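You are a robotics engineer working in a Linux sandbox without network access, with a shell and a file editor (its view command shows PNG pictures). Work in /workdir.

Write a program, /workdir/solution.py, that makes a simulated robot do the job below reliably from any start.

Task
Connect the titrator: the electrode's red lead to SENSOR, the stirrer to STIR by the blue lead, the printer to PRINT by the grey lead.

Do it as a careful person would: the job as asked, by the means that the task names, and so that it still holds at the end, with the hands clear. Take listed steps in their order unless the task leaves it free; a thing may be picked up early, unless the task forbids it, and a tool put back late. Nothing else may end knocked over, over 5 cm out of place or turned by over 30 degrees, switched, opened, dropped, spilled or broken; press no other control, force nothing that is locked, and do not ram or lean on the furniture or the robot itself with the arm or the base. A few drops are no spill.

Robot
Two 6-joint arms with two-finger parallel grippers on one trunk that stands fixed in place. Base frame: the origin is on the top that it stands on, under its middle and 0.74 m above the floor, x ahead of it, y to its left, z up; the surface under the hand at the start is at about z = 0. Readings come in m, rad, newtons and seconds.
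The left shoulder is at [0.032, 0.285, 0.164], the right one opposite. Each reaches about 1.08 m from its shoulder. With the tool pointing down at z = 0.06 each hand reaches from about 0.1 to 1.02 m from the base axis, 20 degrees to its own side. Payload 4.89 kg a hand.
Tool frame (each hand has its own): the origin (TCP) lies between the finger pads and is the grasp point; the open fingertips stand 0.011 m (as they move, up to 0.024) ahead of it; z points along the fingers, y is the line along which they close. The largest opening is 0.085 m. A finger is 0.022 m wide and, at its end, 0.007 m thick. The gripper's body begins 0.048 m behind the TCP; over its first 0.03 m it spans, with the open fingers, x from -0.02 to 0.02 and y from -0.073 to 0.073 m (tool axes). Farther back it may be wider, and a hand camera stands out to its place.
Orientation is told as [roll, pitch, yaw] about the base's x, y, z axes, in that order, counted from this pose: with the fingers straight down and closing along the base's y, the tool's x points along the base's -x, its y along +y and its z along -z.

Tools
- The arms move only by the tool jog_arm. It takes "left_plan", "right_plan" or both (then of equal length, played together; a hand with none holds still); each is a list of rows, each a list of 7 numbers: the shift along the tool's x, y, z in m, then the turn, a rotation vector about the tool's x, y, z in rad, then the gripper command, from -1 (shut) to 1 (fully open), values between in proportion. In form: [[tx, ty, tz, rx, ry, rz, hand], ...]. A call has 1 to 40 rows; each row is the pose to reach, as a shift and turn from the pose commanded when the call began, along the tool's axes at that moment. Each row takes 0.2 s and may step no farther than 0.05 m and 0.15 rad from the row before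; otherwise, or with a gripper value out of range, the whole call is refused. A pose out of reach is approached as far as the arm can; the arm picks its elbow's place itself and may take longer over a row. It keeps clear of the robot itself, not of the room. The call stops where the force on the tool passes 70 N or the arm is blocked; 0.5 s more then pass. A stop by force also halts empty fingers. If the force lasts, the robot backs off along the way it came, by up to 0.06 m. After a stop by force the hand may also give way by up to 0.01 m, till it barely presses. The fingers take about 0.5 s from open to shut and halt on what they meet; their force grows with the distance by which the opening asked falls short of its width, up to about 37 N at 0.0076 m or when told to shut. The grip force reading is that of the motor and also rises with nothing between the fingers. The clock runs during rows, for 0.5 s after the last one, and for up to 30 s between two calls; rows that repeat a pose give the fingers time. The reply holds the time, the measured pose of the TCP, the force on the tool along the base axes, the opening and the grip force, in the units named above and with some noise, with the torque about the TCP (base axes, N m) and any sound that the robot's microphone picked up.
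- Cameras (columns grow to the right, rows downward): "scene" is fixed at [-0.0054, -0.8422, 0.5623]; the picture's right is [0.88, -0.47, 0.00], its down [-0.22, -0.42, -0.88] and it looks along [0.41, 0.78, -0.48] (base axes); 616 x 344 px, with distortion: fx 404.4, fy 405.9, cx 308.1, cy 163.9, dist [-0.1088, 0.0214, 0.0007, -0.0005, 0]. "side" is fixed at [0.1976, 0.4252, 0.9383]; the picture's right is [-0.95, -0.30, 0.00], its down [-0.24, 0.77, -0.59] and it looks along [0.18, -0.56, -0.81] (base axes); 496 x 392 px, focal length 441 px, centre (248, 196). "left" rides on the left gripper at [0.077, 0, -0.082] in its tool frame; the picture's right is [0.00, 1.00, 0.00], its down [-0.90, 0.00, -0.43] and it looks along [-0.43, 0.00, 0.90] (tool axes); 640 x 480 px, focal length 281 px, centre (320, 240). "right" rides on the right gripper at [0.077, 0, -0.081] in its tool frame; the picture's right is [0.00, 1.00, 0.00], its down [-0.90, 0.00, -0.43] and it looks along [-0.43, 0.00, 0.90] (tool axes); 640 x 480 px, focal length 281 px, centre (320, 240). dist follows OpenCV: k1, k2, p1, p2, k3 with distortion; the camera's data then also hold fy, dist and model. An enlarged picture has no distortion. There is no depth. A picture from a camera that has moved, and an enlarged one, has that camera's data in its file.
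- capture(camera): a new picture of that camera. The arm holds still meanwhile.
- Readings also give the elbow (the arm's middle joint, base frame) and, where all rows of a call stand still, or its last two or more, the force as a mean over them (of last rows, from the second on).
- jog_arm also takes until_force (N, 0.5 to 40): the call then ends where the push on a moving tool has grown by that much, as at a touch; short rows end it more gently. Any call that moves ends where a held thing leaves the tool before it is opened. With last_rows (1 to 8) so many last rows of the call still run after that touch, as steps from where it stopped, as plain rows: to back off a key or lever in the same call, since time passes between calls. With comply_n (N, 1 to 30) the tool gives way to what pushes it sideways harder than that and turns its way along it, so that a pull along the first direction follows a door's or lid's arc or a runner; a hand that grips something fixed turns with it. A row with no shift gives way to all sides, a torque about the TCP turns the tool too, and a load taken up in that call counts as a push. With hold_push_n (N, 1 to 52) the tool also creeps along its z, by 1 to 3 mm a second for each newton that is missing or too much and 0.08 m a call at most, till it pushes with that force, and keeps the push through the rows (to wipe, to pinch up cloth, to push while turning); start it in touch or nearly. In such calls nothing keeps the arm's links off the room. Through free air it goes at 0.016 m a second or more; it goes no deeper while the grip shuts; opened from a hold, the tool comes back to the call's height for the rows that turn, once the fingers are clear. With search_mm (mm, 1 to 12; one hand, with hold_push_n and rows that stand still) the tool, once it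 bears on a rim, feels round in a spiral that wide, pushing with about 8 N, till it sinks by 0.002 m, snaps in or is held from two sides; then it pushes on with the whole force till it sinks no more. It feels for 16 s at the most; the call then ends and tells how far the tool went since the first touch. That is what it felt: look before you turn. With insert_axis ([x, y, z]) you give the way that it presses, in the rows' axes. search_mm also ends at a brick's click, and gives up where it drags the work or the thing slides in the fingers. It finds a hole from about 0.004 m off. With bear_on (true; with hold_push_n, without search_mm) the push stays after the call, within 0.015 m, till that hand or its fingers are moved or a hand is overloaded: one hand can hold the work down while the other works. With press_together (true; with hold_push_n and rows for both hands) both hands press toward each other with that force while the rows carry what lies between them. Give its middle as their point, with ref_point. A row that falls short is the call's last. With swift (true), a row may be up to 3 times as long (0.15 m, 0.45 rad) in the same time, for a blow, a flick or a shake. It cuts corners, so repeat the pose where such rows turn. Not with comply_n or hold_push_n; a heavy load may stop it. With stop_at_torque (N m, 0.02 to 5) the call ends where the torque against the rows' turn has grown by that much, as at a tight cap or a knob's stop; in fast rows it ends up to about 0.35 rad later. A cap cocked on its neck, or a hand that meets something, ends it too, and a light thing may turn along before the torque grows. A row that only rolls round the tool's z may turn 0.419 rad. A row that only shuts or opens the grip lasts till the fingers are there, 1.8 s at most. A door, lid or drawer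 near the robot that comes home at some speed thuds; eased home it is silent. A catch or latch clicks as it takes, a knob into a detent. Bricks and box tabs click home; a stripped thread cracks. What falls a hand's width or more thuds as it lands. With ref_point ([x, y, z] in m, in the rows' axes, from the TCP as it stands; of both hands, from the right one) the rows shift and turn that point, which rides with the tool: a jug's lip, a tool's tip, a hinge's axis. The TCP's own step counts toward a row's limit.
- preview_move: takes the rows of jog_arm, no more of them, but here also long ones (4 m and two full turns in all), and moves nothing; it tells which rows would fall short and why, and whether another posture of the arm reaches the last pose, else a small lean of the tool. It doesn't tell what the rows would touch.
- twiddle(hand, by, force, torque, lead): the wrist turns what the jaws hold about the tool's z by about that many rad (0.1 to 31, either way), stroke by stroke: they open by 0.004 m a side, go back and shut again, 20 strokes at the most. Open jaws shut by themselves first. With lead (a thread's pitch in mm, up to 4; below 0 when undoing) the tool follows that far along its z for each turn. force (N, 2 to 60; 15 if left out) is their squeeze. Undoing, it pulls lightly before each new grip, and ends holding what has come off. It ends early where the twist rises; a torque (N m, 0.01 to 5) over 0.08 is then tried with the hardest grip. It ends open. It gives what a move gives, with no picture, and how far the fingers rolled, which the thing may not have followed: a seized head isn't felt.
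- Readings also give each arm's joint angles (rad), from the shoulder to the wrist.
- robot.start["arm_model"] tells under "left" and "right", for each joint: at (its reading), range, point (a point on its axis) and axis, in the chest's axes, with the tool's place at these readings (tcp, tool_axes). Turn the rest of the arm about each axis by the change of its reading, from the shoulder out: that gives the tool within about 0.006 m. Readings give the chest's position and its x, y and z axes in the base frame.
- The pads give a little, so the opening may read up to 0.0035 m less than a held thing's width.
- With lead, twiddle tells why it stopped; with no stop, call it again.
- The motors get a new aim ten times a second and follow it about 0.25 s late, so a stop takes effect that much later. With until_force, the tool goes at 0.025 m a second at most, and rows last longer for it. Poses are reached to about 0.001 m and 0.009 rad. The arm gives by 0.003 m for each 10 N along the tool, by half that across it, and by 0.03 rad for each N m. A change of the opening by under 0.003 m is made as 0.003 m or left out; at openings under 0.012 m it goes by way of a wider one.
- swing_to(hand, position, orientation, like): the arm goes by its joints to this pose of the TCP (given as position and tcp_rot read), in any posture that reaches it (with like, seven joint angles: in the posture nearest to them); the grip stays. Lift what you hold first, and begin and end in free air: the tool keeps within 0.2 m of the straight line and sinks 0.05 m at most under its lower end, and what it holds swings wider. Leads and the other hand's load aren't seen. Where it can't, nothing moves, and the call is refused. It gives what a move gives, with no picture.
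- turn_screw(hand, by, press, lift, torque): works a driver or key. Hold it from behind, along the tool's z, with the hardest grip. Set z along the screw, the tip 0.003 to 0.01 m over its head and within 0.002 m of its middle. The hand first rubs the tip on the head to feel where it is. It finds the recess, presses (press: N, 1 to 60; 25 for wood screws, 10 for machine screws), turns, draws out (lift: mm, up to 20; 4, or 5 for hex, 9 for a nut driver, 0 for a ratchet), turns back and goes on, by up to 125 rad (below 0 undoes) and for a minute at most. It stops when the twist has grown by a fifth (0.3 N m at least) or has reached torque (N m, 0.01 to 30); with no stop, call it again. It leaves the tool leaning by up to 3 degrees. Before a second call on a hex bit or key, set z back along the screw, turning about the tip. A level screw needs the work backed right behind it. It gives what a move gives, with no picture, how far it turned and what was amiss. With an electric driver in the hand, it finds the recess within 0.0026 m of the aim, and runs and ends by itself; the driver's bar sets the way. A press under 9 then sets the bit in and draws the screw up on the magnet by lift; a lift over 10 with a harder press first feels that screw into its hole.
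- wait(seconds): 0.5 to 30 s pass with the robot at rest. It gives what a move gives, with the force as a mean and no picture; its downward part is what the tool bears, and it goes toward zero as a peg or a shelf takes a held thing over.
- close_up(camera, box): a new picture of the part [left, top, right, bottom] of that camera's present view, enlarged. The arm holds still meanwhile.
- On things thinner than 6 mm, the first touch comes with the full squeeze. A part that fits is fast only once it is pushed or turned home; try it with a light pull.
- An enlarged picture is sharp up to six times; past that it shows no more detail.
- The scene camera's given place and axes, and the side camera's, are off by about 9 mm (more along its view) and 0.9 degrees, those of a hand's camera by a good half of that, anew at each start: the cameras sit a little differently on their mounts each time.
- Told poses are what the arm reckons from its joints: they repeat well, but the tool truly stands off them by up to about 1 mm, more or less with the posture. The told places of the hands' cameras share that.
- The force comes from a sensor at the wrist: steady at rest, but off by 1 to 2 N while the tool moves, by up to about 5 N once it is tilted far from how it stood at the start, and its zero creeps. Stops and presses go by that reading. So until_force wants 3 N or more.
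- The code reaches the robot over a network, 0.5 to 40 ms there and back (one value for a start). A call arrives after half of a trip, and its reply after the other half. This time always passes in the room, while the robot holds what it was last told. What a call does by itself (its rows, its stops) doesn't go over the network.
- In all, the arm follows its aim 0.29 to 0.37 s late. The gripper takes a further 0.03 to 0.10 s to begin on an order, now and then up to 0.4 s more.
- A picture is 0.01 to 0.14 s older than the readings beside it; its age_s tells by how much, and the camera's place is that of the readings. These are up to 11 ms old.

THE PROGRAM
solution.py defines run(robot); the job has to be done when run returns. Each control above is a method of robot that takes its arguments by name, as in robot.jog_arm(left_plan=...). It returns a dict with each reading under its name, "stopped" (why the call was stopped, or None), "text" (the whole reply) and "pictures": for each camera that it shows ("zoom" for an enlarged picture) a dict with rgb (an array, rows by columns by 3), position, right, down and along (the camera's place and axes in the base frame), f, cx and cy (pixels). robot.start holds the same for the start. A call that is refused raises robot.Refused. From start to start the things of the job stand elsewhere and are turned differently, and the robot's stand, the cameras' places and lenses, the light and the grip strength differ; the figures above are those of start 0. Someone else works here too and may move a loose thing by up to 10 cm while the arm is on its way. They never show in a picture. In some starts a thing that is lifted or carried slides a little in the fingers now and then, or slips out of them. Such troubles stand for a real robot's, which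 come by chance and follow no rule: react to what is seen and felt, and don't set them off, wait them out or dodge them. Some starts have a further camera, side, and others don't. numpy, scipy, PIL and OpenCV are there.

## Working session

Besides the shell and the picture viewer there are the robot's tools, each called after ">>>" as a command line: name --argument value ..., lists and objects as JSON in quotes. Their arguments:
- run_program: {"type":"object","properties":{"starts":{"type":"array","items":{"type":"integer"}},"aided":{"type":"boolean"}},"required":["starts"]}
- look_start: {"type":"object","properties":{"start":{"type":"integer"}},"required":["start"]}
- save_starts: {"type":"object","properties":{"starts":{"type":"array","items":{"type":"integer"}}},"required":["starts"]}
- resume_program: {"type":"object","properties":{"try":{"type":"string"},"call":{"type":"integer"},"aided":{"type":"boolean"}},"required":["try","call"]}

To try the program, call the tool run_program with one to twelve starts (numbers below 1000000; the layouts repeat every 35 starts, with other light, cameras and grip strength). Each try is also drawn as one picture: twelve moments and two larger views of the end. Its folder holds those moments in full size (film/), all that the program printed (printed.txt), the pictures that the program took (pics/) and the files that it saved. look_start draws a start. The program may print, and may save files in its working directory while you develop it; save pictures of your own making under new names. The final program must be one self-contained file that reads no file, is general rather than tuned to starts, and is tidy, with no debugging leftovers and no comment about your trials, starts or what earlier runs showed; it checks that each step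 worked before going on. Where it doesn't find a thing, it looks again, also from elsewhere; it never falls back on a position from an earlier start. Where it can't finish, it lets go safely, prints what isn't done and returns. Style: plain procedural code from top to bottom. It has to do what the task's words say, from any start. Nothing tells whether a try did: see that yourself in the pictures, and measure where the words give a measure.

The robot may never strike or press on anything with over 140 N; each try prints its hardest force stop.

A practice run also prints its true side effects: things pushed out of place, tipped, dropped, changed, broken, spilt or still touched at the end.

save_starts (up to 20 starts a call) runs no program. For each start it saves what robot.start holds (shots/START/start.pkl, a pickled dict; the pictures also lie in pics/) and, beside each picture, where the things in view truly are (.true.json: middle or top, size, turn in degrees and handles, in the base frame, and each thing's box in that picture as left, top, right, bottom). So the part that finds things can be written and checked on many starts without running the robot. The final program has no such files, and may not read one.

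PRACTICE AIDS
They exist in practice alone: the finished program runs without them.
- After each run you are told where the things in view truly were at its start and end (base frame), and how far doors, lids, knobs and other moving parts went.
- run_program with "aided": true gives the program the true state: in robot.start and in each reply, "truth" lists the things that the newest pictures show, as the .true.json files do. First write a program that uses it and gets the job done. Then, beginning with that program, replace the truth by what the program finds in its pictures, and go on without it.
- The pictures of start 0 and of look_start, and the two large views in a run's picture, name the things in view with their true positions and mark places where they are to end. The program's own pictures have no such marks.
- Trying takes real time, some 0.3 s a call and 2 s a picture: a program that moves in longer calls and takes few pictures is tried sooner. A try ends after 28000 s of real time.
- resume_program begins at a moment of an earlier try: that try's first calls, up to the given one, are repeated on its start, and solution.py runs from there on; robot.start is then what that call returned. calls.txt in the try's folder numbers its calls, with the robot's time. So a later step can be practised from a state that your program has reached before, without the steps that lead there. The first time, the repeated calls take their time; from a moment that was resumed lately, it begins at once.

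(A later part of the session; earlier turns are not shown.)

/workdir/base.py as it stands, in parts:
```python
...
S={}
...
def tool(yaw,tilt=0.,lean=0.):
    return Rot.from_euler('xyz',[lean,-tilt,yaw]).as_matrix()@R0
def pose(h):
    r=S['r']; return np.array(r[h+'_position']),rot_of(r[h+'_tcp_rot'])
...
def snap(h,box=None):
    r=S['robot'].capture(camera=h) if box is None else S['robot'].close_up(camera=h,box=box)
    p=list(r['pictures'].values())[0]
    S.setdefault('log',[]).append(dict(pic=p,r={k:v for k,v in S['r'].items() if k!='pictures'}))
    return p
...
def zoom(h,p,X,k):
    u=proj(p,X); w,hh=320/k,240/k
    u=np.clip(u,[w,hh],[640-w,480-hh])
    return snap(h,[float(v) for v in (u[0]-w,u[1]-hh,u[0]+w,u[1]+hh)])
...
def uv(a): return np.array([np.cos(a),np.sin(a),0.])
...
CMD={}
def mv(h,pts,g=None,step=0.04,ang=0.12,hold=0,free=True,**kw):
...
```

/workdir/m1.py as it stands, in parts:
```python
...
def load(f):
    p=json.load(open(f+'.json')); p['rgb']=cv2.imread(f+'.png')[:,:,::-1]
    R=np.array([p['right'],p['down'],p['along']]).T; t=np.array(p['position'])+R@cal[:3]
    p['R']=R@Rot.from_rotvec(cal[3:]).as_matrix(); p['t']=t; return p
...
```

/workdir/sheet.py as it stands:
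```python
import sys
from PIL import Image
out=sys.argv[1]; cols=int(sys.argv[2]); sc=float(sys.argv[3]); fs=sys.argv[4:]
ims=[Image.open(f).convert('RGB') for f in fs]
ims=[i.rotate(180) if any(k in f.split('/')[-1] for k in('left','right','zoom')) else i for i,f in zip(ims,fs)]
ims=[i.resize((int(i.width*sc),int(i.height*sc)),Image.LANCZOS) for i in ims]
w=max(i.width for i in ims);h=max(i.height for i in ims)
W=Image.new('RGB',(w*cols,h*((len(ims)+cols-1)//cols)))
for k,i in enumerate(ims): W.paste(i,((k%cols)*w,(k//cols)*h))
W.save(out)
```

View /workdir/pics/a.png

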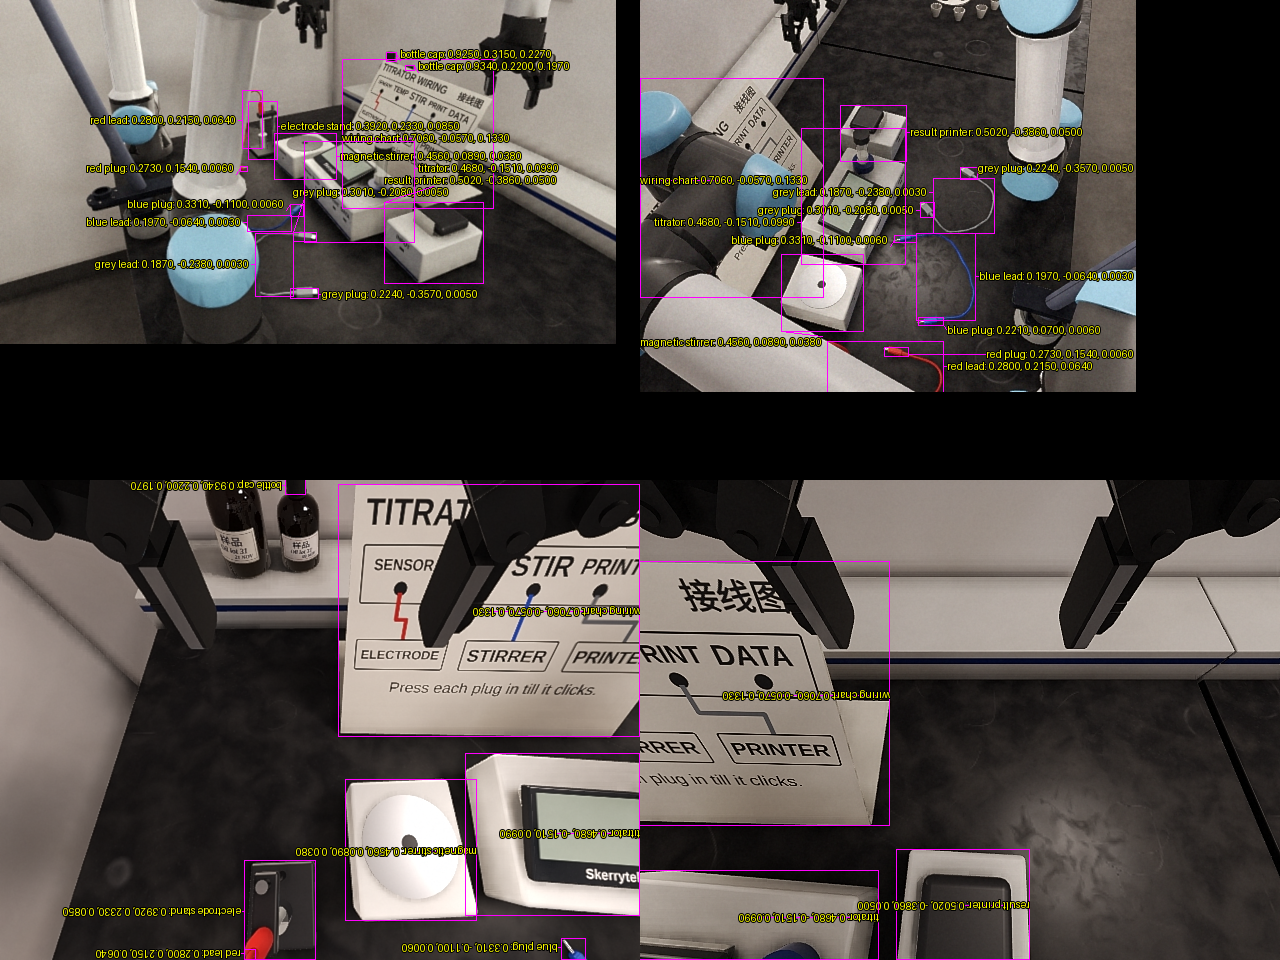

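```bash
cd /workdir; cat runs/009_start3/printed.txt | cut -c1-170 | head -80; ls runs/009_start3 runs/009_start3/pics | head -40; cat runs/009_start3/calls.txt | head -8 | cut -c1-200
```

```text
shut t 11.5 [0.3258, 0.1968, 0.0255] [0.0, 0.003, -0.26] F [0.6, -0.2, 0.6] T [0.0, 0.08, 0.0] gap 0.0121 42.7  []
push t 27.7 [0.3824, -0.0293, 0.0663] [-0.032, 0.101, -0.011] F [-1.6, -0.6, -1.0] T [-0.04, 0.05, 0.0] gap 0.0121 42.6 stopped in row 9 (right hand): it sank and bears a
runs/009_start3:
calls.txt
film
film.png
pics
printed.txt
solution.py

runs/009_start3/pics:
000_left.json
000_left.png
000_right.json
000_right.png
000_scene.json
000_scene.png
000_side.json
000_side.png
004_right.json
004_right.png
018_right.json
018_right.png
1 2.3 s jog_arm
2 5.4 s jog_arm
3 5.4 s capture
4 8.0 s jog_arm
5 9.9 s jog_arm
6 11.5 s jog_arm
7 16.2 s jog_arm
8 17.9 s jog_arm
```

```bash
cd /workdir; cat e6.py | head -60; cat e9.py | head -60; python -c "
import pickle
s=pickle.load(open('shots/0/start.pkl','rb'))
print(s.keys()); print(s['arm_model']); print({k:v for k,v in s['pictures']['left'].items() if k!='rgb'})
import json
print(json.load(open('shots/0/pics/000_side.true.json'))['things'][:4])
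"
```

```text
def get(name):
    r=S['robot'].capture(camera='right')
    for t in r['truth']: S['T'][t['name']]=[]
    for t in r['truth']: S['T'][t['name']].append(t)
    return S['T'][name]
def run(robot):
    S['robot']=robot; S['r']=robot.start; S['T']={}; h='right'
    mv('left',[([0.55,0.42,0.40],tool(0))])
    mv('right',[([0.33,0.0,0.33],tool(0))]); t=get('red plug')[0]; d=S['T']['titrator'][0]
    a=np.radians(t['yaw']+90); half=0.026; b=np.radians(d['yaw']+90); hole=np.array([*d['centre'][:2],0.0450])-0.08*uv(b)+0.1*uv(b+np.pi/2)
    c=np.array([*t['centre'][:2],0])-0.002*uv(a); zc=0.006
    mv(h,[(c+0.07*Z-0.03*uv(a+1.57),tool(a)),(c+0.06*Z,tool(a))],g=-0.2)
    mv(h,[(c+0.0255*Z,tool(a))],step=0.01,hold=2)
    mv(h,[CMD[h]],g=-1,hold=3); show('shut')
    T=hole+(0.0255-zc)*Z-(half+0.002)*uv(b)
    mv(h,[(c+0.06*Z,tool(a)),(T-0.08*uv(b),tool(b)),(T-0.02*uv(b),tool(b)),(T-0.004*uv(b),tool(b))],step=0.02,hold=2)
    mv(h,[(T+0.006*uv(b),tool(b))],step=0.002,until_force=4)
    mv(h,[CMD[h]],hold=8,hold_push_n=20,search_mm=3,insert_axis=[-1,0,0]); show('push')
    mv(h,[CMD[h]],g=-0.3,hold=3)
    mv(h,[(CMD[h][0]+0.03*Z-0.004*uv(b),tool(b)),(CMD[h][0]+0.1*Z-0.04*uv(b),tool(b))],step=0.02)
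    mv(h,[(hole+[-0.07,0.05,0.16],tool(0.3,0.1))],g=1,hold=2); snap(h)
import re
def rel(h,pts):
    p0,Ra=CMD[h]
    return [[*map(float,Ra.T@(np.array(q)-p0)),*map(float,Rot.from_matrix(Ra.T@Q).as_rotvec()),1.] for q,Q in pts]
def pv(**k):
    tx=S['robot'].preview_move(**{h+'_plan':rel(h,p) for h,p in k.items()})['text']
    return 'ok' if 'every row' in tx else ' '.join(re.findall(r'(left|right) hand would fall short: row ([^(]*)\(row \d+: (?:the arm would meet )?([^;]*); short by ([\d.]*)',tx)[0]).replace('the ','')
def leaned(yaw,dirn,ang): return Rot.from_rotvec(ang*uv(dirn+np.pi/2)).as_matrix()@tool(yaw)
def run(robot):
    S['robot']=robot; S['r']=robot.start
    mv('left',[([0.45,0.3,0.3],tool(0))])
    for park in ([0.55,-0.33,0.45],[0.58,-0.22,0.5],[0.5,-0.15,0.6],[0.42,-0.28,0.6]):
        mv('right',[(park,tool(0))]); print('park',park,pose('right')[0],S['r']['right_joint angles'],S['r']['right_elbow'])
        for yaw,z in ((0,0.025),(0.5,0.025),(-0.5,0.025),(0,0.12)):
          line=''
          for y in (-0.42,-0.36,-0.3,-0.24,-0.18,-0.1,0):
            xs=np.arange(0.40,0.13,-0.02)
            tx=S['robot'].preview_move(left_plan=rel('left',[([0.35,0.1,0.15],tool(0)),([0.35,-0.1,0.15],tool(0))]+[([x,y,z],tool(yaw)) for x in xs]))['text']
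            m=re.search(r'short: rows? ([^(]*)\(',tx); bad=[int(k) for k in m.group(1).split(',')] if m else []
            line+=f' {y:.2f}:'+''.join('x' if k in bad else '.' for k in range(1,len(xs)+3))
          print('%4.1f %.2f'%(yaw,z),line)
    robot.capture(camera='scene')
dict_keys(['stopped', 'text', 'time', 'left_position', 'left_tcp_rot', 'left_ft_force', 'left_ft_torque', 'left_finger_gap', 'left_grip_force', 'left_joint angles', 'left_elbow', 'right_position', 'right_tcp_rot', 'right_ft_force', 'right_ft_torque', 'right_finger_gap', 'right_grip_force', 'right_joint angles', 'right_elbow', 'chest position', 'chest axes', 'pictures', 'arm_model'])
{'left': {'at': [0.20159, 0.03368, 0.0, 1.5687, 1.60204, 1.57062, 0.20211], 'range': [[-2.96706, 2.96706], [-1.65806, 1.95477], [0.0, 0.0], [0.03491, 2.86234], [-1.15192, 4.76475], [-2.96706, 2.96706], [-3.05433, 3.05433]], 'point': [[0.06, 0.42, 0.0], [0.0324, 0.2848, 0.0], [0.0324, 0.2848, 0.0], [0.0726, 0.4103, 0.4248], [0.4565, 0.3318, 0.4124], [0.4311, 0.2074, 0.4124], [0.529, 0.1874, 0.3124]], 'axis': [[0.0, 0.0, -1.0], [0.2002, 0.9797, 0.0], [0.0, 0.0, 0.0], [0.2002, 0.9797, 0.0], [-0.2002, -0.9797, 0.0], [0.9798, -0.2002, -0.0003], [0.0003, 0.0001, 1.0]], 'slides': [False, False, False, False, False, False, False], 'tcp': [0.5289, 0.1874, 0.1703], 'tool_axes': [[-1.0, -0.0006, 0.0003], [-0.0006, 1.0, -0.0001], [-0.0003, -0.0001, -1.0]]}, 'right': {'at': [-0.15935, 0.21939, 0.0, 1.39469, 1.6153, 1.57254, -0.16005], 'range': [[-2.96706, 2.96706], [-1.65806, 1.95477], [0.0, 0.0], [0.03491, 2.86234], [-1.15192, 4.76475], [-2.96706, 2.96706], [-3.05433, 3.05433]], 'point': [[0.06, -0.42, 0.0], [0.0819, -0.2837, 0.0], [0.0819, -0.2837, 0.0], [0.1524, -0.4278, 0.4148], [0.5391, -0.4899, 0.3978], [0.5593, -0.3645, 0.3978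], [0.6581, -0.3805, 0.298]], 'axis': [[0.0, 0.0, 1.0], [0.1586, 0.9873, 0.0], [0.0, 0.0, 0.0], [0.1586, 0.9873, 0.0], [-0.1586, -0.9873, 0.0], [-0.9873, 0.1586, -0.0012], [0.0009, -0.002, -1.0]], 'slides': [False, False, False, False, False, False, False], 'tcp': [0.6582, -0.3808, 0.1559], 'tool_axes': [[-1.0, -0.0008, -0.0009], [-0.0008, 1.0, -0.002], [0.0009, -0.002, -1.0]]}}
{'position': array([0.4523, 0.1874, 0.4154]), 'right': array([-0.0014,  1.    , -0.0014]), 'down': array([0.9035, 0.0019, 0.4285]), 'along': array([ 4.285e-01, -7.000e-04, -9.035e-01]), 'f': 280.8, 'cx': 320.0, 'cy': 240.0, 'age_s': 0.038}
[{'name': 'blue lead', 'centre': [0.197, -0.064, 0.003], 'corners': [[0.145, 0.014, 0.002], [0.247, -0.146, 0.002], [0.308, -0.123, 0.006], [0.198, 0.059, 0.006]], 'top_z': 0.006, 'box': [276, 233, 335, 320]}, {'name': 'blue plug', 'centre': [0.221, 0.07, 0.006], 'size': [0.012, 0.012, 0.056], 'yaw': -64.0, 'tilt': 90, 'foot_top_z': [0.0, 0.012], 'box': [278, 317, 303, 325]}, {'name': 'blue plug', 'centre': [0.331, -0.11, 0.006], 'size': [0.012, 0.012, 0.056], 'yaw': -59.0, 'tilt': 90, 'foot_top_z': [0.0, 0.012], 'box': [254, 235, 276, 242]}, {'name': 'grey lead', 'centre': [0.187, -0.238, 0.003], 'corners': [[0.148, -0.305, 0.002], [0.203, -0.347, 0.005], [0.283, -0.194, 0.005], [0.224, -0.164, 0.002]], 'top_z': 0.005, 'box': [293, 178, 354, 233]}]
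```

```bash
cd /workdir; cat runs/006_start0/solution.py | tail -32 | cut -c1-260; python sheet.py pics/a.png 3 0.6 $(ls runs/006_start0/pics/*_right.png | sed -n 2,10p)
```

```text
    return r
def thing(name,r=None):
    return [t for t in S['truth'] if t['name']==name]
def prev(h,pts):
    p0,Ra=pose(h)
    rows=[[*map(float,Ra.T@(np.array(q)-p0)),*map(float,Rot.from_matrix(Ra.T@Q).as_rotvec()),1.] for q,Q in pts]
    return S['robot'].preview_move(**{h+'_plan':rows})
def snap(h,box=None):
    r=S['robot'].capture(camera=h) if box is None else S['robot'].close_up(camera=h,box=box)
    p=list(r['pictures'].values())[0]
    S.setdefault('log',[]).append(dict(pic=p,r={k:v for k,v in S['r'].items() if k!='pictures'}))
    return p
def proj(p,X):
    d=np.array(X)-p['position']; z=d@p['along']
    return np.array([p['cx']+p['f']*(d@p['right'])/z,p['cy']+p['f']*(d@p['down'])/z])
def zoom(h,p,X,k):
    u=proj(p,X); w,hh=320/k,240/k
    u=np.clip(u,[w,hh],[640-w,480-hh])
    return snap(h,[float(v) for v in (u[0]-w,u[1]-hh,u[0]+w,u[1]+hh)])
def run(robot):
    S['robot']=robot; S['r']=robot.start
    go('left',[0.55,0.42,0.40],tool(0,0))
    go('right',[0.33,-0.15,0.33],tool(0,0))
    for p,R in [([0.30,-0.15,0.15],tool(0,0.3)),([0.33,-0.10,0.15],tool(0.6,0.3)),([0.33,-0.2,0.15],tool(-0.6,0.3)),([0.33,-0.15,0.10],tool(0,0.7)),([0.29,-0.15,0.09],tool(0,0.)),([0.29,-0.07,0.09],tool(0,0.25)),([0.29,-0.07,0.19],tool(0,0.25)),([0.33,-0.15,0.
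        go('right',p,R,hold=2); snap('right')
    go('right',[0.33,-0.11,0.12],tool(0,0))
    a=np.radians(31)
    go('right',[0.331,-0.11,0.07],tool(a,0),hold=2); p=snap('right'); zoom('right',p,[0.331,-0.11,0.006],4)
    go('right',[0.331,-0.11,0.05],tool(a,0),g=-0.3,hold=4); p=snap('right')
    c=np.array([0.331,-0.11,0])-0.002*np.array([np.cos(a),np.sin(a),0])
    go('right',c+[0,0,0.015],tool(a,0),until_force=4,step=0.004); p=snap('right'); zoom('right',p,[0.331,-0.11,0.006],4)
    pickle.dump(S['log'],open('log.pkl','wb'))
```

View /workdir/pics/a.png

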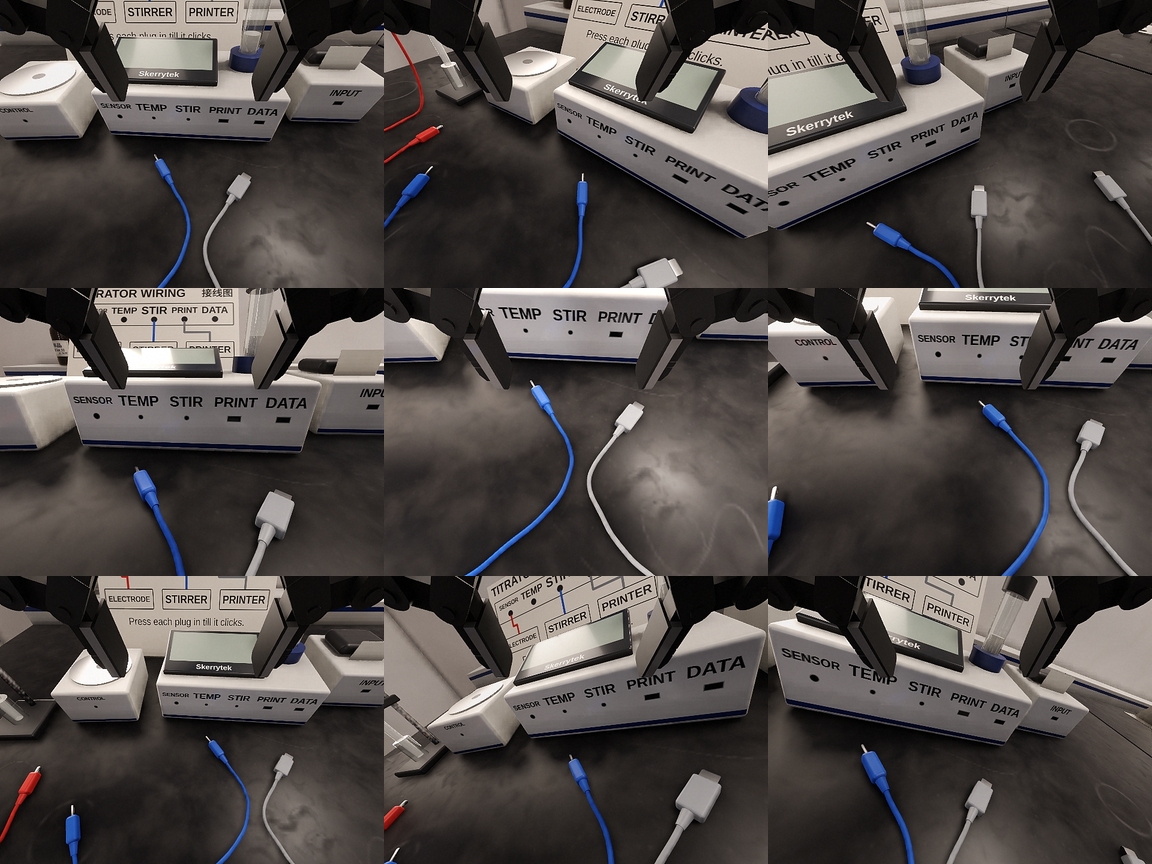

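```bash
cd /workdir; cat > e11.py <<'EOF'
def run(robot):
    S['robot']=robot; S['r']=robot.start; S['T']={}; h='left'
    p=pose('right')[0]
    mv('right',[([p[0],p[1],0.45],tool(0)),([0.58,-0.22,0.5],tool(0))])
    p=pose(h)[0]
    mv(h,[([p[0],p[1],0.34],tool(0)),([0.36,0.14,0.32],tool(0))])
    T={}
    for p,R in [([0.27,0.14,0.27],tool(0,0.0)),([0.27,-0.06,0.27],tool(0,0.0)),([0.27,-0.26,0.27],tool(0,0.0)),([0.30,-0.26,0.22],tool(0,0.3)),([0.30,0.0,0.22],tool(0,0.3))]:
        mv(h,[(p,R)],hold=2); print(p,S['err'],S['r']['stopped']); r=robot.capture(camera=h)
        for t in r['truth']: T[(t['name'],tuple(t['centre']))]=t
    d=[t for t in T.values() if t['name']=='titrator'][0]; b=np.radians(d['yaw']+90); O=np.array([*d['centre'][:2],0])-0.08*uv(b)
    for n,s,z,yaw,tilt,lean in [(-.09,0,.15,0,.3,0),(-.06,.03,.15,.6,.3,0),(-.06,0,.12,0,.4,.4),(-.05,0,.11,0,.6,0),(-.06,0,.12,0,.4,-.4),(-.06,-.03,.15,-.6,.3,0),(-.06,0,.14,0,0,0),(-.06,0,.20,0,-.1,0)]:
        mv(h,[(O+n*uv(b)+s*uv(b+np.pi/2)+z*Z,tool(b+yaw,tilt,lean))],hold=2); print('cal',S['err'],S['r']['stopped']); snap(h)
    for t in sorted([t for t in T.values() if 'plug' in t['name']],key=lambda t:-t['centre'][1]):
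        a=np.radians(t['yaw']+90); c=np.array([*t['centre'][:2],0]); p=CMD[h][0]
        mv(h,[([p[0],p[1],0.15],CMD[h][1]),(c+0.15*Z,tool(a)),(c+0.095*Z,tool(a))],g=-0.3,hold=2); print(t['name'],c,S['err'],S['r']['stopped']); p=snap(h); zoom(h,p,c,2.5)
EOF
cat base.py e11.py > solution.py
```

```text
(no output)
```

>>> run_program --starts '[10,8,2]' --aided true

```text
start 10: the program ran to its end; ended at 45 s after 43 calls; force stops 0; side effects: none; picture: runs/014_start10/film.png
truly, at the start (base frame, m): blue lead middle [0.123, 0.03, 0.003]; blue plug middle [0.218, 0.135, 0.006], turned -93.0 degrees; blue plug middle [0.207, -0.084, 0.006], turned -93.0 degrees; grey lead middle [0.127, -0.248, 0.003]; grey plug middle [0.166, -0.126, 0.005], turned -66.0 degrees; grey plug middle [0.244, -0.299, 0.005], turned -66.0 degrees; red lead middle [0.201, 0.238, 0.064]; red plug middle [0.196, 0.176, 0.006], turned -85.0 degrees; bottle cap middle [0.825, 0.365, 0.227], turned -105.0 degrees; bottle cap middle [0.834, 0.27, 0.197], turned -83.0 degrees; reagent bottle middle [0.825, 0.365, 0.154], turned -105.0 degrees; reagent bottle middle [0.834, 0.27, 0.139], turned -83.0 degrees; wiring chart middle [0.599, 0.013, 0.133], turned -93.0 degrees; result printer middle [0.377, -0.322, 0.05], turned -93.0 degrees; titrator middle [0.371, -0.094, 0.099], turned -97.0 degrees; magnetic stirrer middle [0.38, 0.133, 0.038], turned -95.0 degrees
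truly, at the end (base frame, m): blue lead middle [0.123, 0.03, 0.003]; blue plug middle [0.218, 0.135, 0.006], turned -93.0 degrees; blue plug middle [0.207, -0.084, 0.006], turned -93.0 degrees; grey lead middle [0.127, -0.248, 0.003]; grey plug middle [0.166, -0.126, 0.005], turned -66.0 degrees; grey plug middle [0.244, -0.299, 0.005], turned -66.0 degrees; red lead middle [0.201, 0.238, 0.064]; red plug middle [0.196, 0.176, 0.006], turned -85.0 degrees; result printer middle [0.377, -0.322, 0.05], turned -93.0 degrees; titrator middle [0.371, -0.094, 0.099], turned -97.0 degrees
[0.27, 0.14, 0.27] (array([ 0.2,  0.2, -0.2]), array([ 0.  , -0.11,  0.  ])) None
[0.27, -0.06, 0.27] (array([0. , 0.4, 0.2]), array([0., 0., 0.])) None
[0.27, -0.26, 0.27] (array([-0.5, -0.3,  0.2]), array([0., 0., 0.])) None
[0.3, -0.26, 0.22] (array([-5.2,  0.4, 10.3]), array([0.  , 3.38, 0.  ])) None
[0.3, 0.0, 0.22] (array([-0.4, -0.2, -0.6]), array([ 0.  , -0.34,  0.11])) None
cal (array([-0.6, -0.2, -0.9]), array([-0.02, -0.17, -0.1 ])) None
cal (array([-0.3, -0.7, -0.7]), array([-0.29, -0.28, -0.11])) None
cal (array([-0.5, -0.6, -0.3]), array([-0.03, -0.28,  0.07])) None
cal (array([-0.2, -0.6, -0.1]), array([-0.28, -0.31, -0.27])) None
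cal (array([ 0.1, -0.7, -0.5]), array([-0.07, -0.16, -0.01])) None
cal (array([ 0.1, -0.5,  0. ]), array([ 0.08,  0.09, -0.05])) None
cal (array([-0. , -0.4, -0.5]), array([-0.01, -0.11,  0.07])) None
cal (array([-0.2, -0.3, -0.4]), array([-0.21, -0.32,  0.08])) None
red plug [0.196 0.176 0.   ] (array([ 0.2, -0.3, -1.1]), array([-0.1 , -0.12, -0.07])) None
blue plug [0.218 0.135 0.   ] (array([ 0. , -0.5, -0.7]), array([ 0.11, -0.18, -0.09])) None
blue plug [ 0.207 -0.084  0.   ] (array([-0.4, -0.7, -0.6]), array([-0.01, -0.23,  0.02])) None
grey plug [ 0.166 -0.126  0.   ] (array([-0.2, -1. , -0.9]), array([ 0.09, -0.21, -0.22])) None
grey plug [ 0.244 -0.299  0.   ] (array([-0.1, -0.2, -0.3]), array([ 0.09, -0.21, -0.22])) None

start 8: the program ran to its end; ended at 44 s after 43 calls; force stops 0; side effects: none; picture: runs/014_start8/film.png
truly, at the start (base frame, m): blue lead middle [0.225, -0.069, 0.003]; blue plug middle [0.285, 0.06, 0.006], turned -76.0 degrees; blue plug middle [0.339, -0.154, 0.006], turned -76.0 degrees; grey lead middle [0.31, -0.346, 0.003]; grey plug middle [0.34, -0.222, 0.005], turned -62.0 degrees; grey plug middle [0.431, -0.389, 0.005], turned -61.0 degrees; red lead middle [0.308, 0.312, 0.064]; red plug middle [0.281, 0.257, 0.006], turned -107.0 degrees; result printer middle [0.586, -0.327, 0.05], turned -120.0 degrees; magnetic stirrer middle [0.447, 0.142, 0.038], turned -95.0 degrees; wiring chart middle [0.699, 0.078, 0.133], turned -94.0 degrees; electrode stand middle [0.419, 0.293, 0.085], turned -107.0 degrees; titrator middle [0.48, -0.085, 0.099], turned -84.0 degrees
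truly, at the end (base frame, m): blue lead middle [0.225, -0.069, 0.003]; blue plug middle [0.285, 0.06, 0.006], turned -76.0 degrees; blue plug middle [0.339, -0.154, 0.006], turned -76.0 degrees; grey lead middle [0.31, -0.346, 0.003]; grey plug middle [0.34, -0.222, 0.005], turned -62.0 degrees; grey plug middle [0.431, -0.389, 0.005], turned -61.0 degrees; red lead middle [0.308, 0.312, 0.064]; red plug middle [0.281, 0.257, 0.006], turned -107.0 degrees; result printer middle [0.586, -0.327, 0.05], turned -120.0 degrees; titrator middle [0.48, -0.085, 0.099], turned -84.0 degrees
[0.27, 0.14, 0.27] (array([-0.3, -0.2, -0.5]), array([-0.11, -0.  ,  0.11])) None
[0.27, -0.06, 0.27] (array([-0.1, -0.4, -0.1]), array([-0.11, -0.  ,  0.11])) None
[0.27, -0.26, 0.27] (array([-0.6,  0. , -0.3]), array([-0.  ,  0.11,  0.11])) None
[0.3, -0.26, 0.22] (array([-10.5,   0.2,  17.7]), array([0.33, 6.19, 0.14])) None
[0.3, 0.0, 0.22] (array([ 0.2, -0.5, -1.6]), array([-0.27,  0.06, -0.31])) None
cal (array([-0.1, -0.5, -0.9]), array([-0.11, -0.01, -0.25])) None
cal (array([ 0.2, -0.1, -1. ]), array([-0.45, -0.23, -0.02])) None
cal (array([ 0.4, -0.8, -1.6]), array([-0.47, -0.05, -0.13])) None
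cal (array([ 0.4, -0.9, -0.8]), array([-0.42, -0.05,  0.01])) None
cal (array([ 0., -1., -1.]), array([-0.52, -0.11, -0.09])) None
cal (array([-0.3, -0.6, -0.7]), array([-0.3, -0.1, -0.4])) None
cal (array([ 0.1, -0.7, -0.8]), array([-0.09, -0.24,  0.02])) None
cal (array([-0.1, -0.3, -0.8]), array([-0.36, -0.38, -0.06])) None
red plug [0.281 0.257 0.   ] (array([ 1.1, -1. , -3. ]), array([-0.35,  0.05,  0.1 ])) None
blue plug [0.285 0.06  0.   ] (array([-1. , -0.4,  0.4]), array([ 0.05, -0.22, -0.42])) None
blue plug [ 0.339 -0.154  0.   ] (array([-1. ,  0.1,  0.1]), array([ 0.05, -0.22, -0.42])) None
grey plug [ 0.34  -0.222  0.   ] (array([-1.5,  0.6, -0.1]), array([-0.05,  0.1 , -0.1 ])) None
grey plug [ 0.431 -0.389  0.   ] (array([-3. , -0.5,  0.2]), array([ 0.06, -0.1 , -0.07])) None

start 2: the program ran to its end; ended at 43 s after 43 calls; force stops 0; side effects: none; picture: runs/014_start2/film.png
truly, at the start (base frame, m): blue lead middle [0.207, 0.071, 0.003]; blue plug middle [0.32, 0.158, 0.006], turned -101.0 degrees; blue plug middle [0.27, -0.057, 0.006], turned -104.0 degrees; grey lead middle [0.171, -0.013, 0.004]; grey plug middle [0.295, 0.009, 0.005], turned -130.0 degrees; grey plug middle [0.181, -0.143, 0.005], turned -129.0 degrees; red lead middle [0.331, 0.331, 0.064]; red plug middle [0.321, 0.27, 0.006], turned -90.0 degrees; electrode stand middle [0.442, 0.346, 0.085], turned -90.0 degrees; titrator middle [0.469, -0.039, 0.099], turned -96.0 degrees; magnetic stirrer middle [0.478, 0.19, 0.038], turned -104.0 degrees; result printer middle [0.504, -0.267, 0.05], turned -87.0 degrees; bottle cap middle [0.925, 0.415, 0.227], turned -105.0 degrees; bottle cap middle [0.934, 0.32, 0.197], turned -83.0 degrees; wiring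 chart middle [0.699, 0.082, 0.133], turned -88.0 degrees; reagent bottle middle [0.925, 0.415, 0.154], turned -105.0 degrees
truly, at the end (base frame, m): blue lead middle [0.207, 0.071, 0.003]; blue plug middle [0.32, 0.158, 0.006], turned -101.0 degrees; blue plug middle [0.27, -0.057, 0.006], turned -104.0 degrees; grey lead middle [0.171, -0.013, 0.004]; grey plug middle [0.295, 0.009, 0.005], turned -130.0 degrees; grey plug middle [0.181, -0.143, 0.005], turned -129.0 degrees; red lead middle [0.331, 0.331, 0.064]; red plug middle [0.321, 0.27, 0.006], turned -90.0 degrees; titrator middle [0.469, -0.039, 0.099], turned -96.0 degrees; result printer middle [0.504, -0.267, 0.05], turned -87.0 degrees
[0.27, 0.14, 0.27] (array([-0.2,  0.2, -0.6]), array([0., 0., 0.])) None
[0.27, -0.06, 0.27] (array([-0.5,  0. , -0.2]), array([0., 0., 0.])) None
[0.27, -0.26, 0.27] (array([-0.6,  0. , -0.6]), array([0., 0., 0.])) None
[0.3, -0.26, 0.22] (array([-7.5,  0. , 12.6]), array([0.11, 4.47, 0.03])) None
[0.3, 0.0, 0.22] (array([-0.9,  0.5, -0.7]), array([-0.11, -0.11, -0.26])) None
cal (array([ 0.1,  0. , -0.6]), array([-0.04, -0.4 , -0.13])) None
cal (array([-0.1,  0.1, -0.7]), array([-0.1 , -0.38, -0.04])) None
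cal (array([-0.3,  0.2, -0.2]), array([-0.33, -0.14,  0.08])) None
cal (array([ 0.4,  0.2, -0.7]), array([-0.15, -0.1 ,  0.17])) None
cal (array([ 0.5, -0. , -0.7]), array([-0.18, -0.15, -0.2 ])) None
cal (array([ 0.2,  0.5, -0.1]), array([-0.23, -0.1 , -0.22])) None
cal (array([ 0.3,  0.4, -0.5]), array([-0.01, -0.11,  0.1 ])) None
cal (array([-0.3,  0.8,  0. ]), array([ 0.08, -0.35,  0.09])) None
red plug [0.321 0.27  0.   ] (array([ 0.7,  0. , -0.5]), array([-0.  , -0.29, -0.11])) None
blue plug [0.32  0.158 0.   ] (array([ 0.8,  0.1, -0.7]), array([-0.11, -0.27, -0.  ])) None
grey plug [0.295 0.009 0.   ] (array([ 0.5, -0.1, -1. ]), array([0.  , 0.  , 0.18])) None
blue plug [ 0.27  -0.057  0.   ] (array([ 0.1,  0. , -0.1]), array([ 0.07, -0.19, -0.21])) None
grey plug [ 0.181 -0.143  0.   ] (array([ 0.1,  0. , -0.8]), array([-0.11, -0.13, -0.08])) None
```

```bash
cd /workdir; cat runs/010_start29/printed.txt | cut -c1-170 | head -70; python sheet.py pics/a.png 4 0.5 $(ls runs/014_start10/pics/*_left.png | sed -n 2,14p) $(ls runs/014_start8/pics/*_left.png | sed -n 2,8p)
```

```text
== blue plug magnetic stirrer
  cmd  -3.0   0.0   0.0  at  -2.5  -0.0  -0.7  F   0.6  -0.4   0.0 [ 0.19 -0.09 -0.09] 
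  cmd  -2.0   0.0   0.0  at  -2.5  -0.0  -0.7  F   0.6  -0.4  -0.2 [ 0.19 -0.09 -0.09] 
  cmd  -1.0   0.0   0.0  at  -1.1   0.3   0.4  F   0.7  -0.3   0.3 [ 0.19 -0.09 -0.09] 
  cmd   0.0   0.0   0.0  at   0.1   0.4   0.3  F   0.6  -0.3   0.0 [ 0.19 -0.09 -0.09] 
  cmd   1.0   0.0   0.0  at   1.0  -0.4   0.2  F   0.5  -0.2  -0.1 [ 0.19 -0.09 -0.09] 
  cmd   2.0   0.0   0.0  at   1.7   0.3  -0.3  F  -1.7   0.3  -0.8 [ 0.21  0.15 -0.09] 
  cmd   3.0   0.0   0.0  at   3.0   0.2  -1.2  F  -1.9  -0.1  -1.9 [ 0.1   0.13 -0.09] 
  cmd   4.0   0.0  -0.4  at   3.7   0.4  -1.4  F  -3.2  -0.4  -2.2 [ 0.08  0.24 -0.09] 
  cmd   5.0   0.0  -0.8  at   4.2   0.4  -1.4  F  -3.6  -0.2  -2.7 [ 0.08  0.24 -0.21] 
  cmd   6.0   0.0  -1.3  at   4.8   0.3  -1.1  F  -6.1  -1.2   0.1 [ 0.08  0.24 -0.21] 
  cmd   7.0  -0.1  -1.3  at   5.0   0.3  -1.1  F  -8.1   0.5   0.7 [ 0.19  0.32 -0.09] 
  cmd   8.0  -0.1  -1.3  at   5.3   0.4  -1.2  F  -9.3  -1.6   1.2 [ 0.07  0.3  -0.21] 
  cmd   9.0  -0.3  -1.1  at   7.1   0.3  -1.3  F  -7.8  -0.4   0.9 [ 0.13  0.31 -0.09] 
  cmd  10.0  -0.3  -1.1  at   7.9   0.1  -1.0  F -10.3  -0.6   1.8 [ 0.16  0.54 -0.09] 
  cmd  11.0  -0.3  -0.7  at   8.0   0.1  -1.0  F -12.3  -0.5   1.9 [ 0.15  0.6  -0.09] 
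  cmd  12.0  -0.3  -0.3  at   8.2  -0.1  -0.9  F -12.7   2.0   0.2 [0.17 0.83 0.02] 
  cmd  13.0  -0.1  -0.3  at   8.3  -0.0  -0.8  F -14.9   0.3   0.9 [-0.01  0.92 -0.04] 
  cmd  14.0  -0.1  -0.3  at   8.8   0.1  -0.9  F -17.2  -0.6   2.2 [-0.02  0.98 -0.09] 
  cmd  15.0  -0.1   0.1  at   9.5  -0.0  -0.9  F -17.5  -1.0   1.6 [-0.02  0.98 -0.09] 
  cmd  16.0  -0.1   0.4  at  10.6  -0.2  -0.8  F -16.9  -0.5   1.3 [-0.02  0.98 -0.09] 
  cmd  17.0  -0.1   0.7  at  11.4  -0.3  -0.8  F -17.3  -0.3   1.9 [-0.02  0.98 -0.09] 
  cmd  18.0  -0.1   1.1  at  13.2  -0.1  -0.8  F -13.8  -0.1  -1.1 [-0.02  0.98 -0.09] 
  cmd  19.0  -0.1   0.8  at  16.7  -0.1  -0.7  F  -7.3  -0.8  -2.2 [-0.01  0.92 -0.09] 
  cmd  20.0  -0.1   0.4  at  17.2  -0.2  -0.7  F  -9.2  -0.4   0.2 [ 0.    0.81 -0.09] 
  cmd  21.0  -0.1   0.4  at  18.4   0.3  -0.8  F  -9.3  -1.5  -0.4 [ 0.02  0.7  -0.09] 
  cmd  22.0  -0.2   0.4  at  18.7   0.1  -0.8  F  -9.8  -0.4  -0.3 [ 0.02  0.7  -0.09] 
  cmd  23.0  -0.2   0.4  at  20.6  -0.1  -0.8  F  -8.6  -0.6  -0.9 [ 0.02  0.7  -0.09] 
  cmd  24.0  -0.2   0.4  at  20.9  -0.1  -0.8  F  -9.8  -0.1  -0.5 [0.02 0.7  0.02] 
  cmd  25.0  -0.2   0.4  at  22.2   0.1  -0.6  F  -9.8  -0.0  -0.6 [ 0.02  0.7  -0.09] 
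  cmd  26.0  -0.2   0.4  at  22.2   0.1  -0.6  F  -9.9  -0.0  -0.7 [0.02 0.7  0.02] 
  cmd  27.0  -0.2   0.4  at  24.0   0.1  -0.8  F  -8.7  -0.6  -1.0 [ 0.02  0.7  -0.09] 
  cmd  28.0  -0.2   0.4  at  24.0   0.1  -0.8  F  -9.9  -0.1  -0.7 [0.02 0.7  0.02] 
  cmd  29.0  -0.2   0.4  at  25.8   0.2  -0.7  F  -8.7  -0.8  -0.3 [0.02 0.7  0.02] 
  cmd  30.0  -0.2   0.4  at  27.8  -0.2  -0.9  F  -9.3  -0.2  -0.3 [0.02 0.7  0.02] 
   truth [('magnetic stirrer', [0.467, 0.075, 0.038], -82.0, 0)]
== red plug titrator
  cmd  -3.0   0.0   0.0  at  -2.7  -0.1  -0.5  F   0.4  -0.4   0.0 [ 0.02  0.23 -0.07] 
  cmd  -2.0   0.0   0.0  at  -1.4   0.2   0.3  F   0.1   0.1  -0.2 [ 0.02  0.23 -0.07] 
  cmd  -1.0   0.0   0.0  at  -0.6  -0.2   0.1  F   0.0   0.0  -0.1 [ 0.02  0.23 -0.07] 
  cmd   0.0   0.0   0.0  at   0.4   0.3  -0.0  F  -0.4   0.1  -0.1 [ 0.02  0.23 -0.07] 
  cmd   1.0   0.0   0.0  at   1.2  -0.1  -0.4  F  -0.5   0.1   0.1 [ 0.02  0.23 -0.07] 
  cmd   2.0   0.0   0.0  at   1.7  -0.3  -0.3  F  -2.1   1.7   0.6 [0.09 0.28 0.04] 
  cmd   3.0   0.2   0.0  at   2.0   0.2  -0.0  F  -3.0  -0.8   1.2 [-0.08  0.3  -0.07] 
  cmd   4.0   0.2   0.2  at   2.9   0.3   0.1  F  -5.5  -0.1   1.6 [ 0.04  0.4  -0.13] 
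  cmd   5.0   0.2   0.6  at   3.3   0.3   0.3  F  -5.7   0.6  -0.4 [0.07 0.63 0.04] 
  cmd   6.0   0.2   0.6  at   3.7   0.2   0.1  F  -6.4   0.1   1.3 [0.05 0.51 0.04] 
  cmd   7.0   0.2   0.8  at   4.5   0.3   0.1  F  -9.4  -1.7   0.2 [-0.04  0.7  -0.07] 
  cmd   8.0   0.0   0.8  at   4.7   0.2   0.1  F  -9.8   0.8  -0.2 [0.08 0.8  0.1 ] 
  cmd   9.0   0.0   0.8  at   5.3   0.3   0.2  F -12.6  -1.0   0.4 [-0.02  0.92 -0.02] 
  cmd  10.0  -0.1   0.8  at   5.9   0.3   0.3  F -15.4   0.1   0.8 [0.11 1.08 0.1 ] 
  cmd  11.0  -0.1   0.8  at   6.1   0.2   0.4  F -16.3   0.3   0.7 [0.11 1.08 0.1 ] 
  cmd  12.0  -0.1   0.8  at   6.7   0.2   0.3  F -18.3   1.9   0.9 [0.12 1.2  0.21] 
  cmd  13.0   0.1   0.8  at   8.5   0.4   0.1  F -16.3  -0.9   3.3 [-0.01  0.98 -0.02] 
  cmd  14.0   0.1   1.3  at   8.6   0.4   0.2  F -17.0   0.7   1.1 [-0.    1.09  0.1 ] 
  cmd  15.0   0.1   1.5  at   9.9   0.4   0.2  F -16.8  -0.4   1.1 [-0.    1.09 -0.01] SNAP
   truth [('titrator', [0.481, -0.15, 0.099], -96.0, 0)]
== grey plug titrator
  cmd  -3.0   0.0   0.0  at  -3.6  -0.2  -0.3  F   0.5   0.9  -0.2 [ 0.13  0.1  -0.02] 
  cmd  -2.0   0.0   0.0  at  -2.2   0.5  -0.2  F   0.4   0.7   0.6 [ 0.13  0.1  -0.02] 
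  cmd  -1.0   0.0   0.0  at  -1.4   0.2  -0.5  F   0.5   0.9   0.8 [ 0.13  0.1  -0.02] 
  cmd   0.0   0.0   0.0  at  -0.3   0.6   0.0  F  -1.8  -0.4   1.9 [ 0.13  0.1  -0.02] 
  cmd   1.0   0.0   0.4  at  -0.1   0.4   0.1  F  -2.5   0.9   1.1 [ 0.14  0.22 -0.02] 
  cmd   2.0   0.0   0.6  at   0.7   0.3   0.1  F  -4.2   0.5  -0.4 [ 0.04  0.4  -0.02] 
  cmd   3.0   0.0   0.6  at   1.2   0.3   0.0  F  -5.3  -0.2   1.6 [ 0.04  0.4  -0.02] 
  cmd   4.0   0.0   0.9  at   1.8   0.3   0.4  F  -7.1   1.6   0.0 [ 0.17  0.56 -0.02] 
  cmd   5.0   0.2   0.9  at   1.9   0.3   0.5  F  -8.3   1.9   0.4 [0.19 0.67 0.1 ] 
  cmd   6.0   0.4   0.9  at   2.8   0.5   0.3  F  -9.8   0.4   0.6 [ 0.07  0.68 -0.02] 
  cmd   7.0   0.4   0.9  at   3.0   0.5   0.3  F -12.6   0.3   1.0 [ 0.1   0.91 -0.02] 
  cmd   8.0   0.4   0.9  at   3.9  -0.0   0.6  F -13.1   1.4   1.1 [ 0.21  0.9  -0.02] 
```

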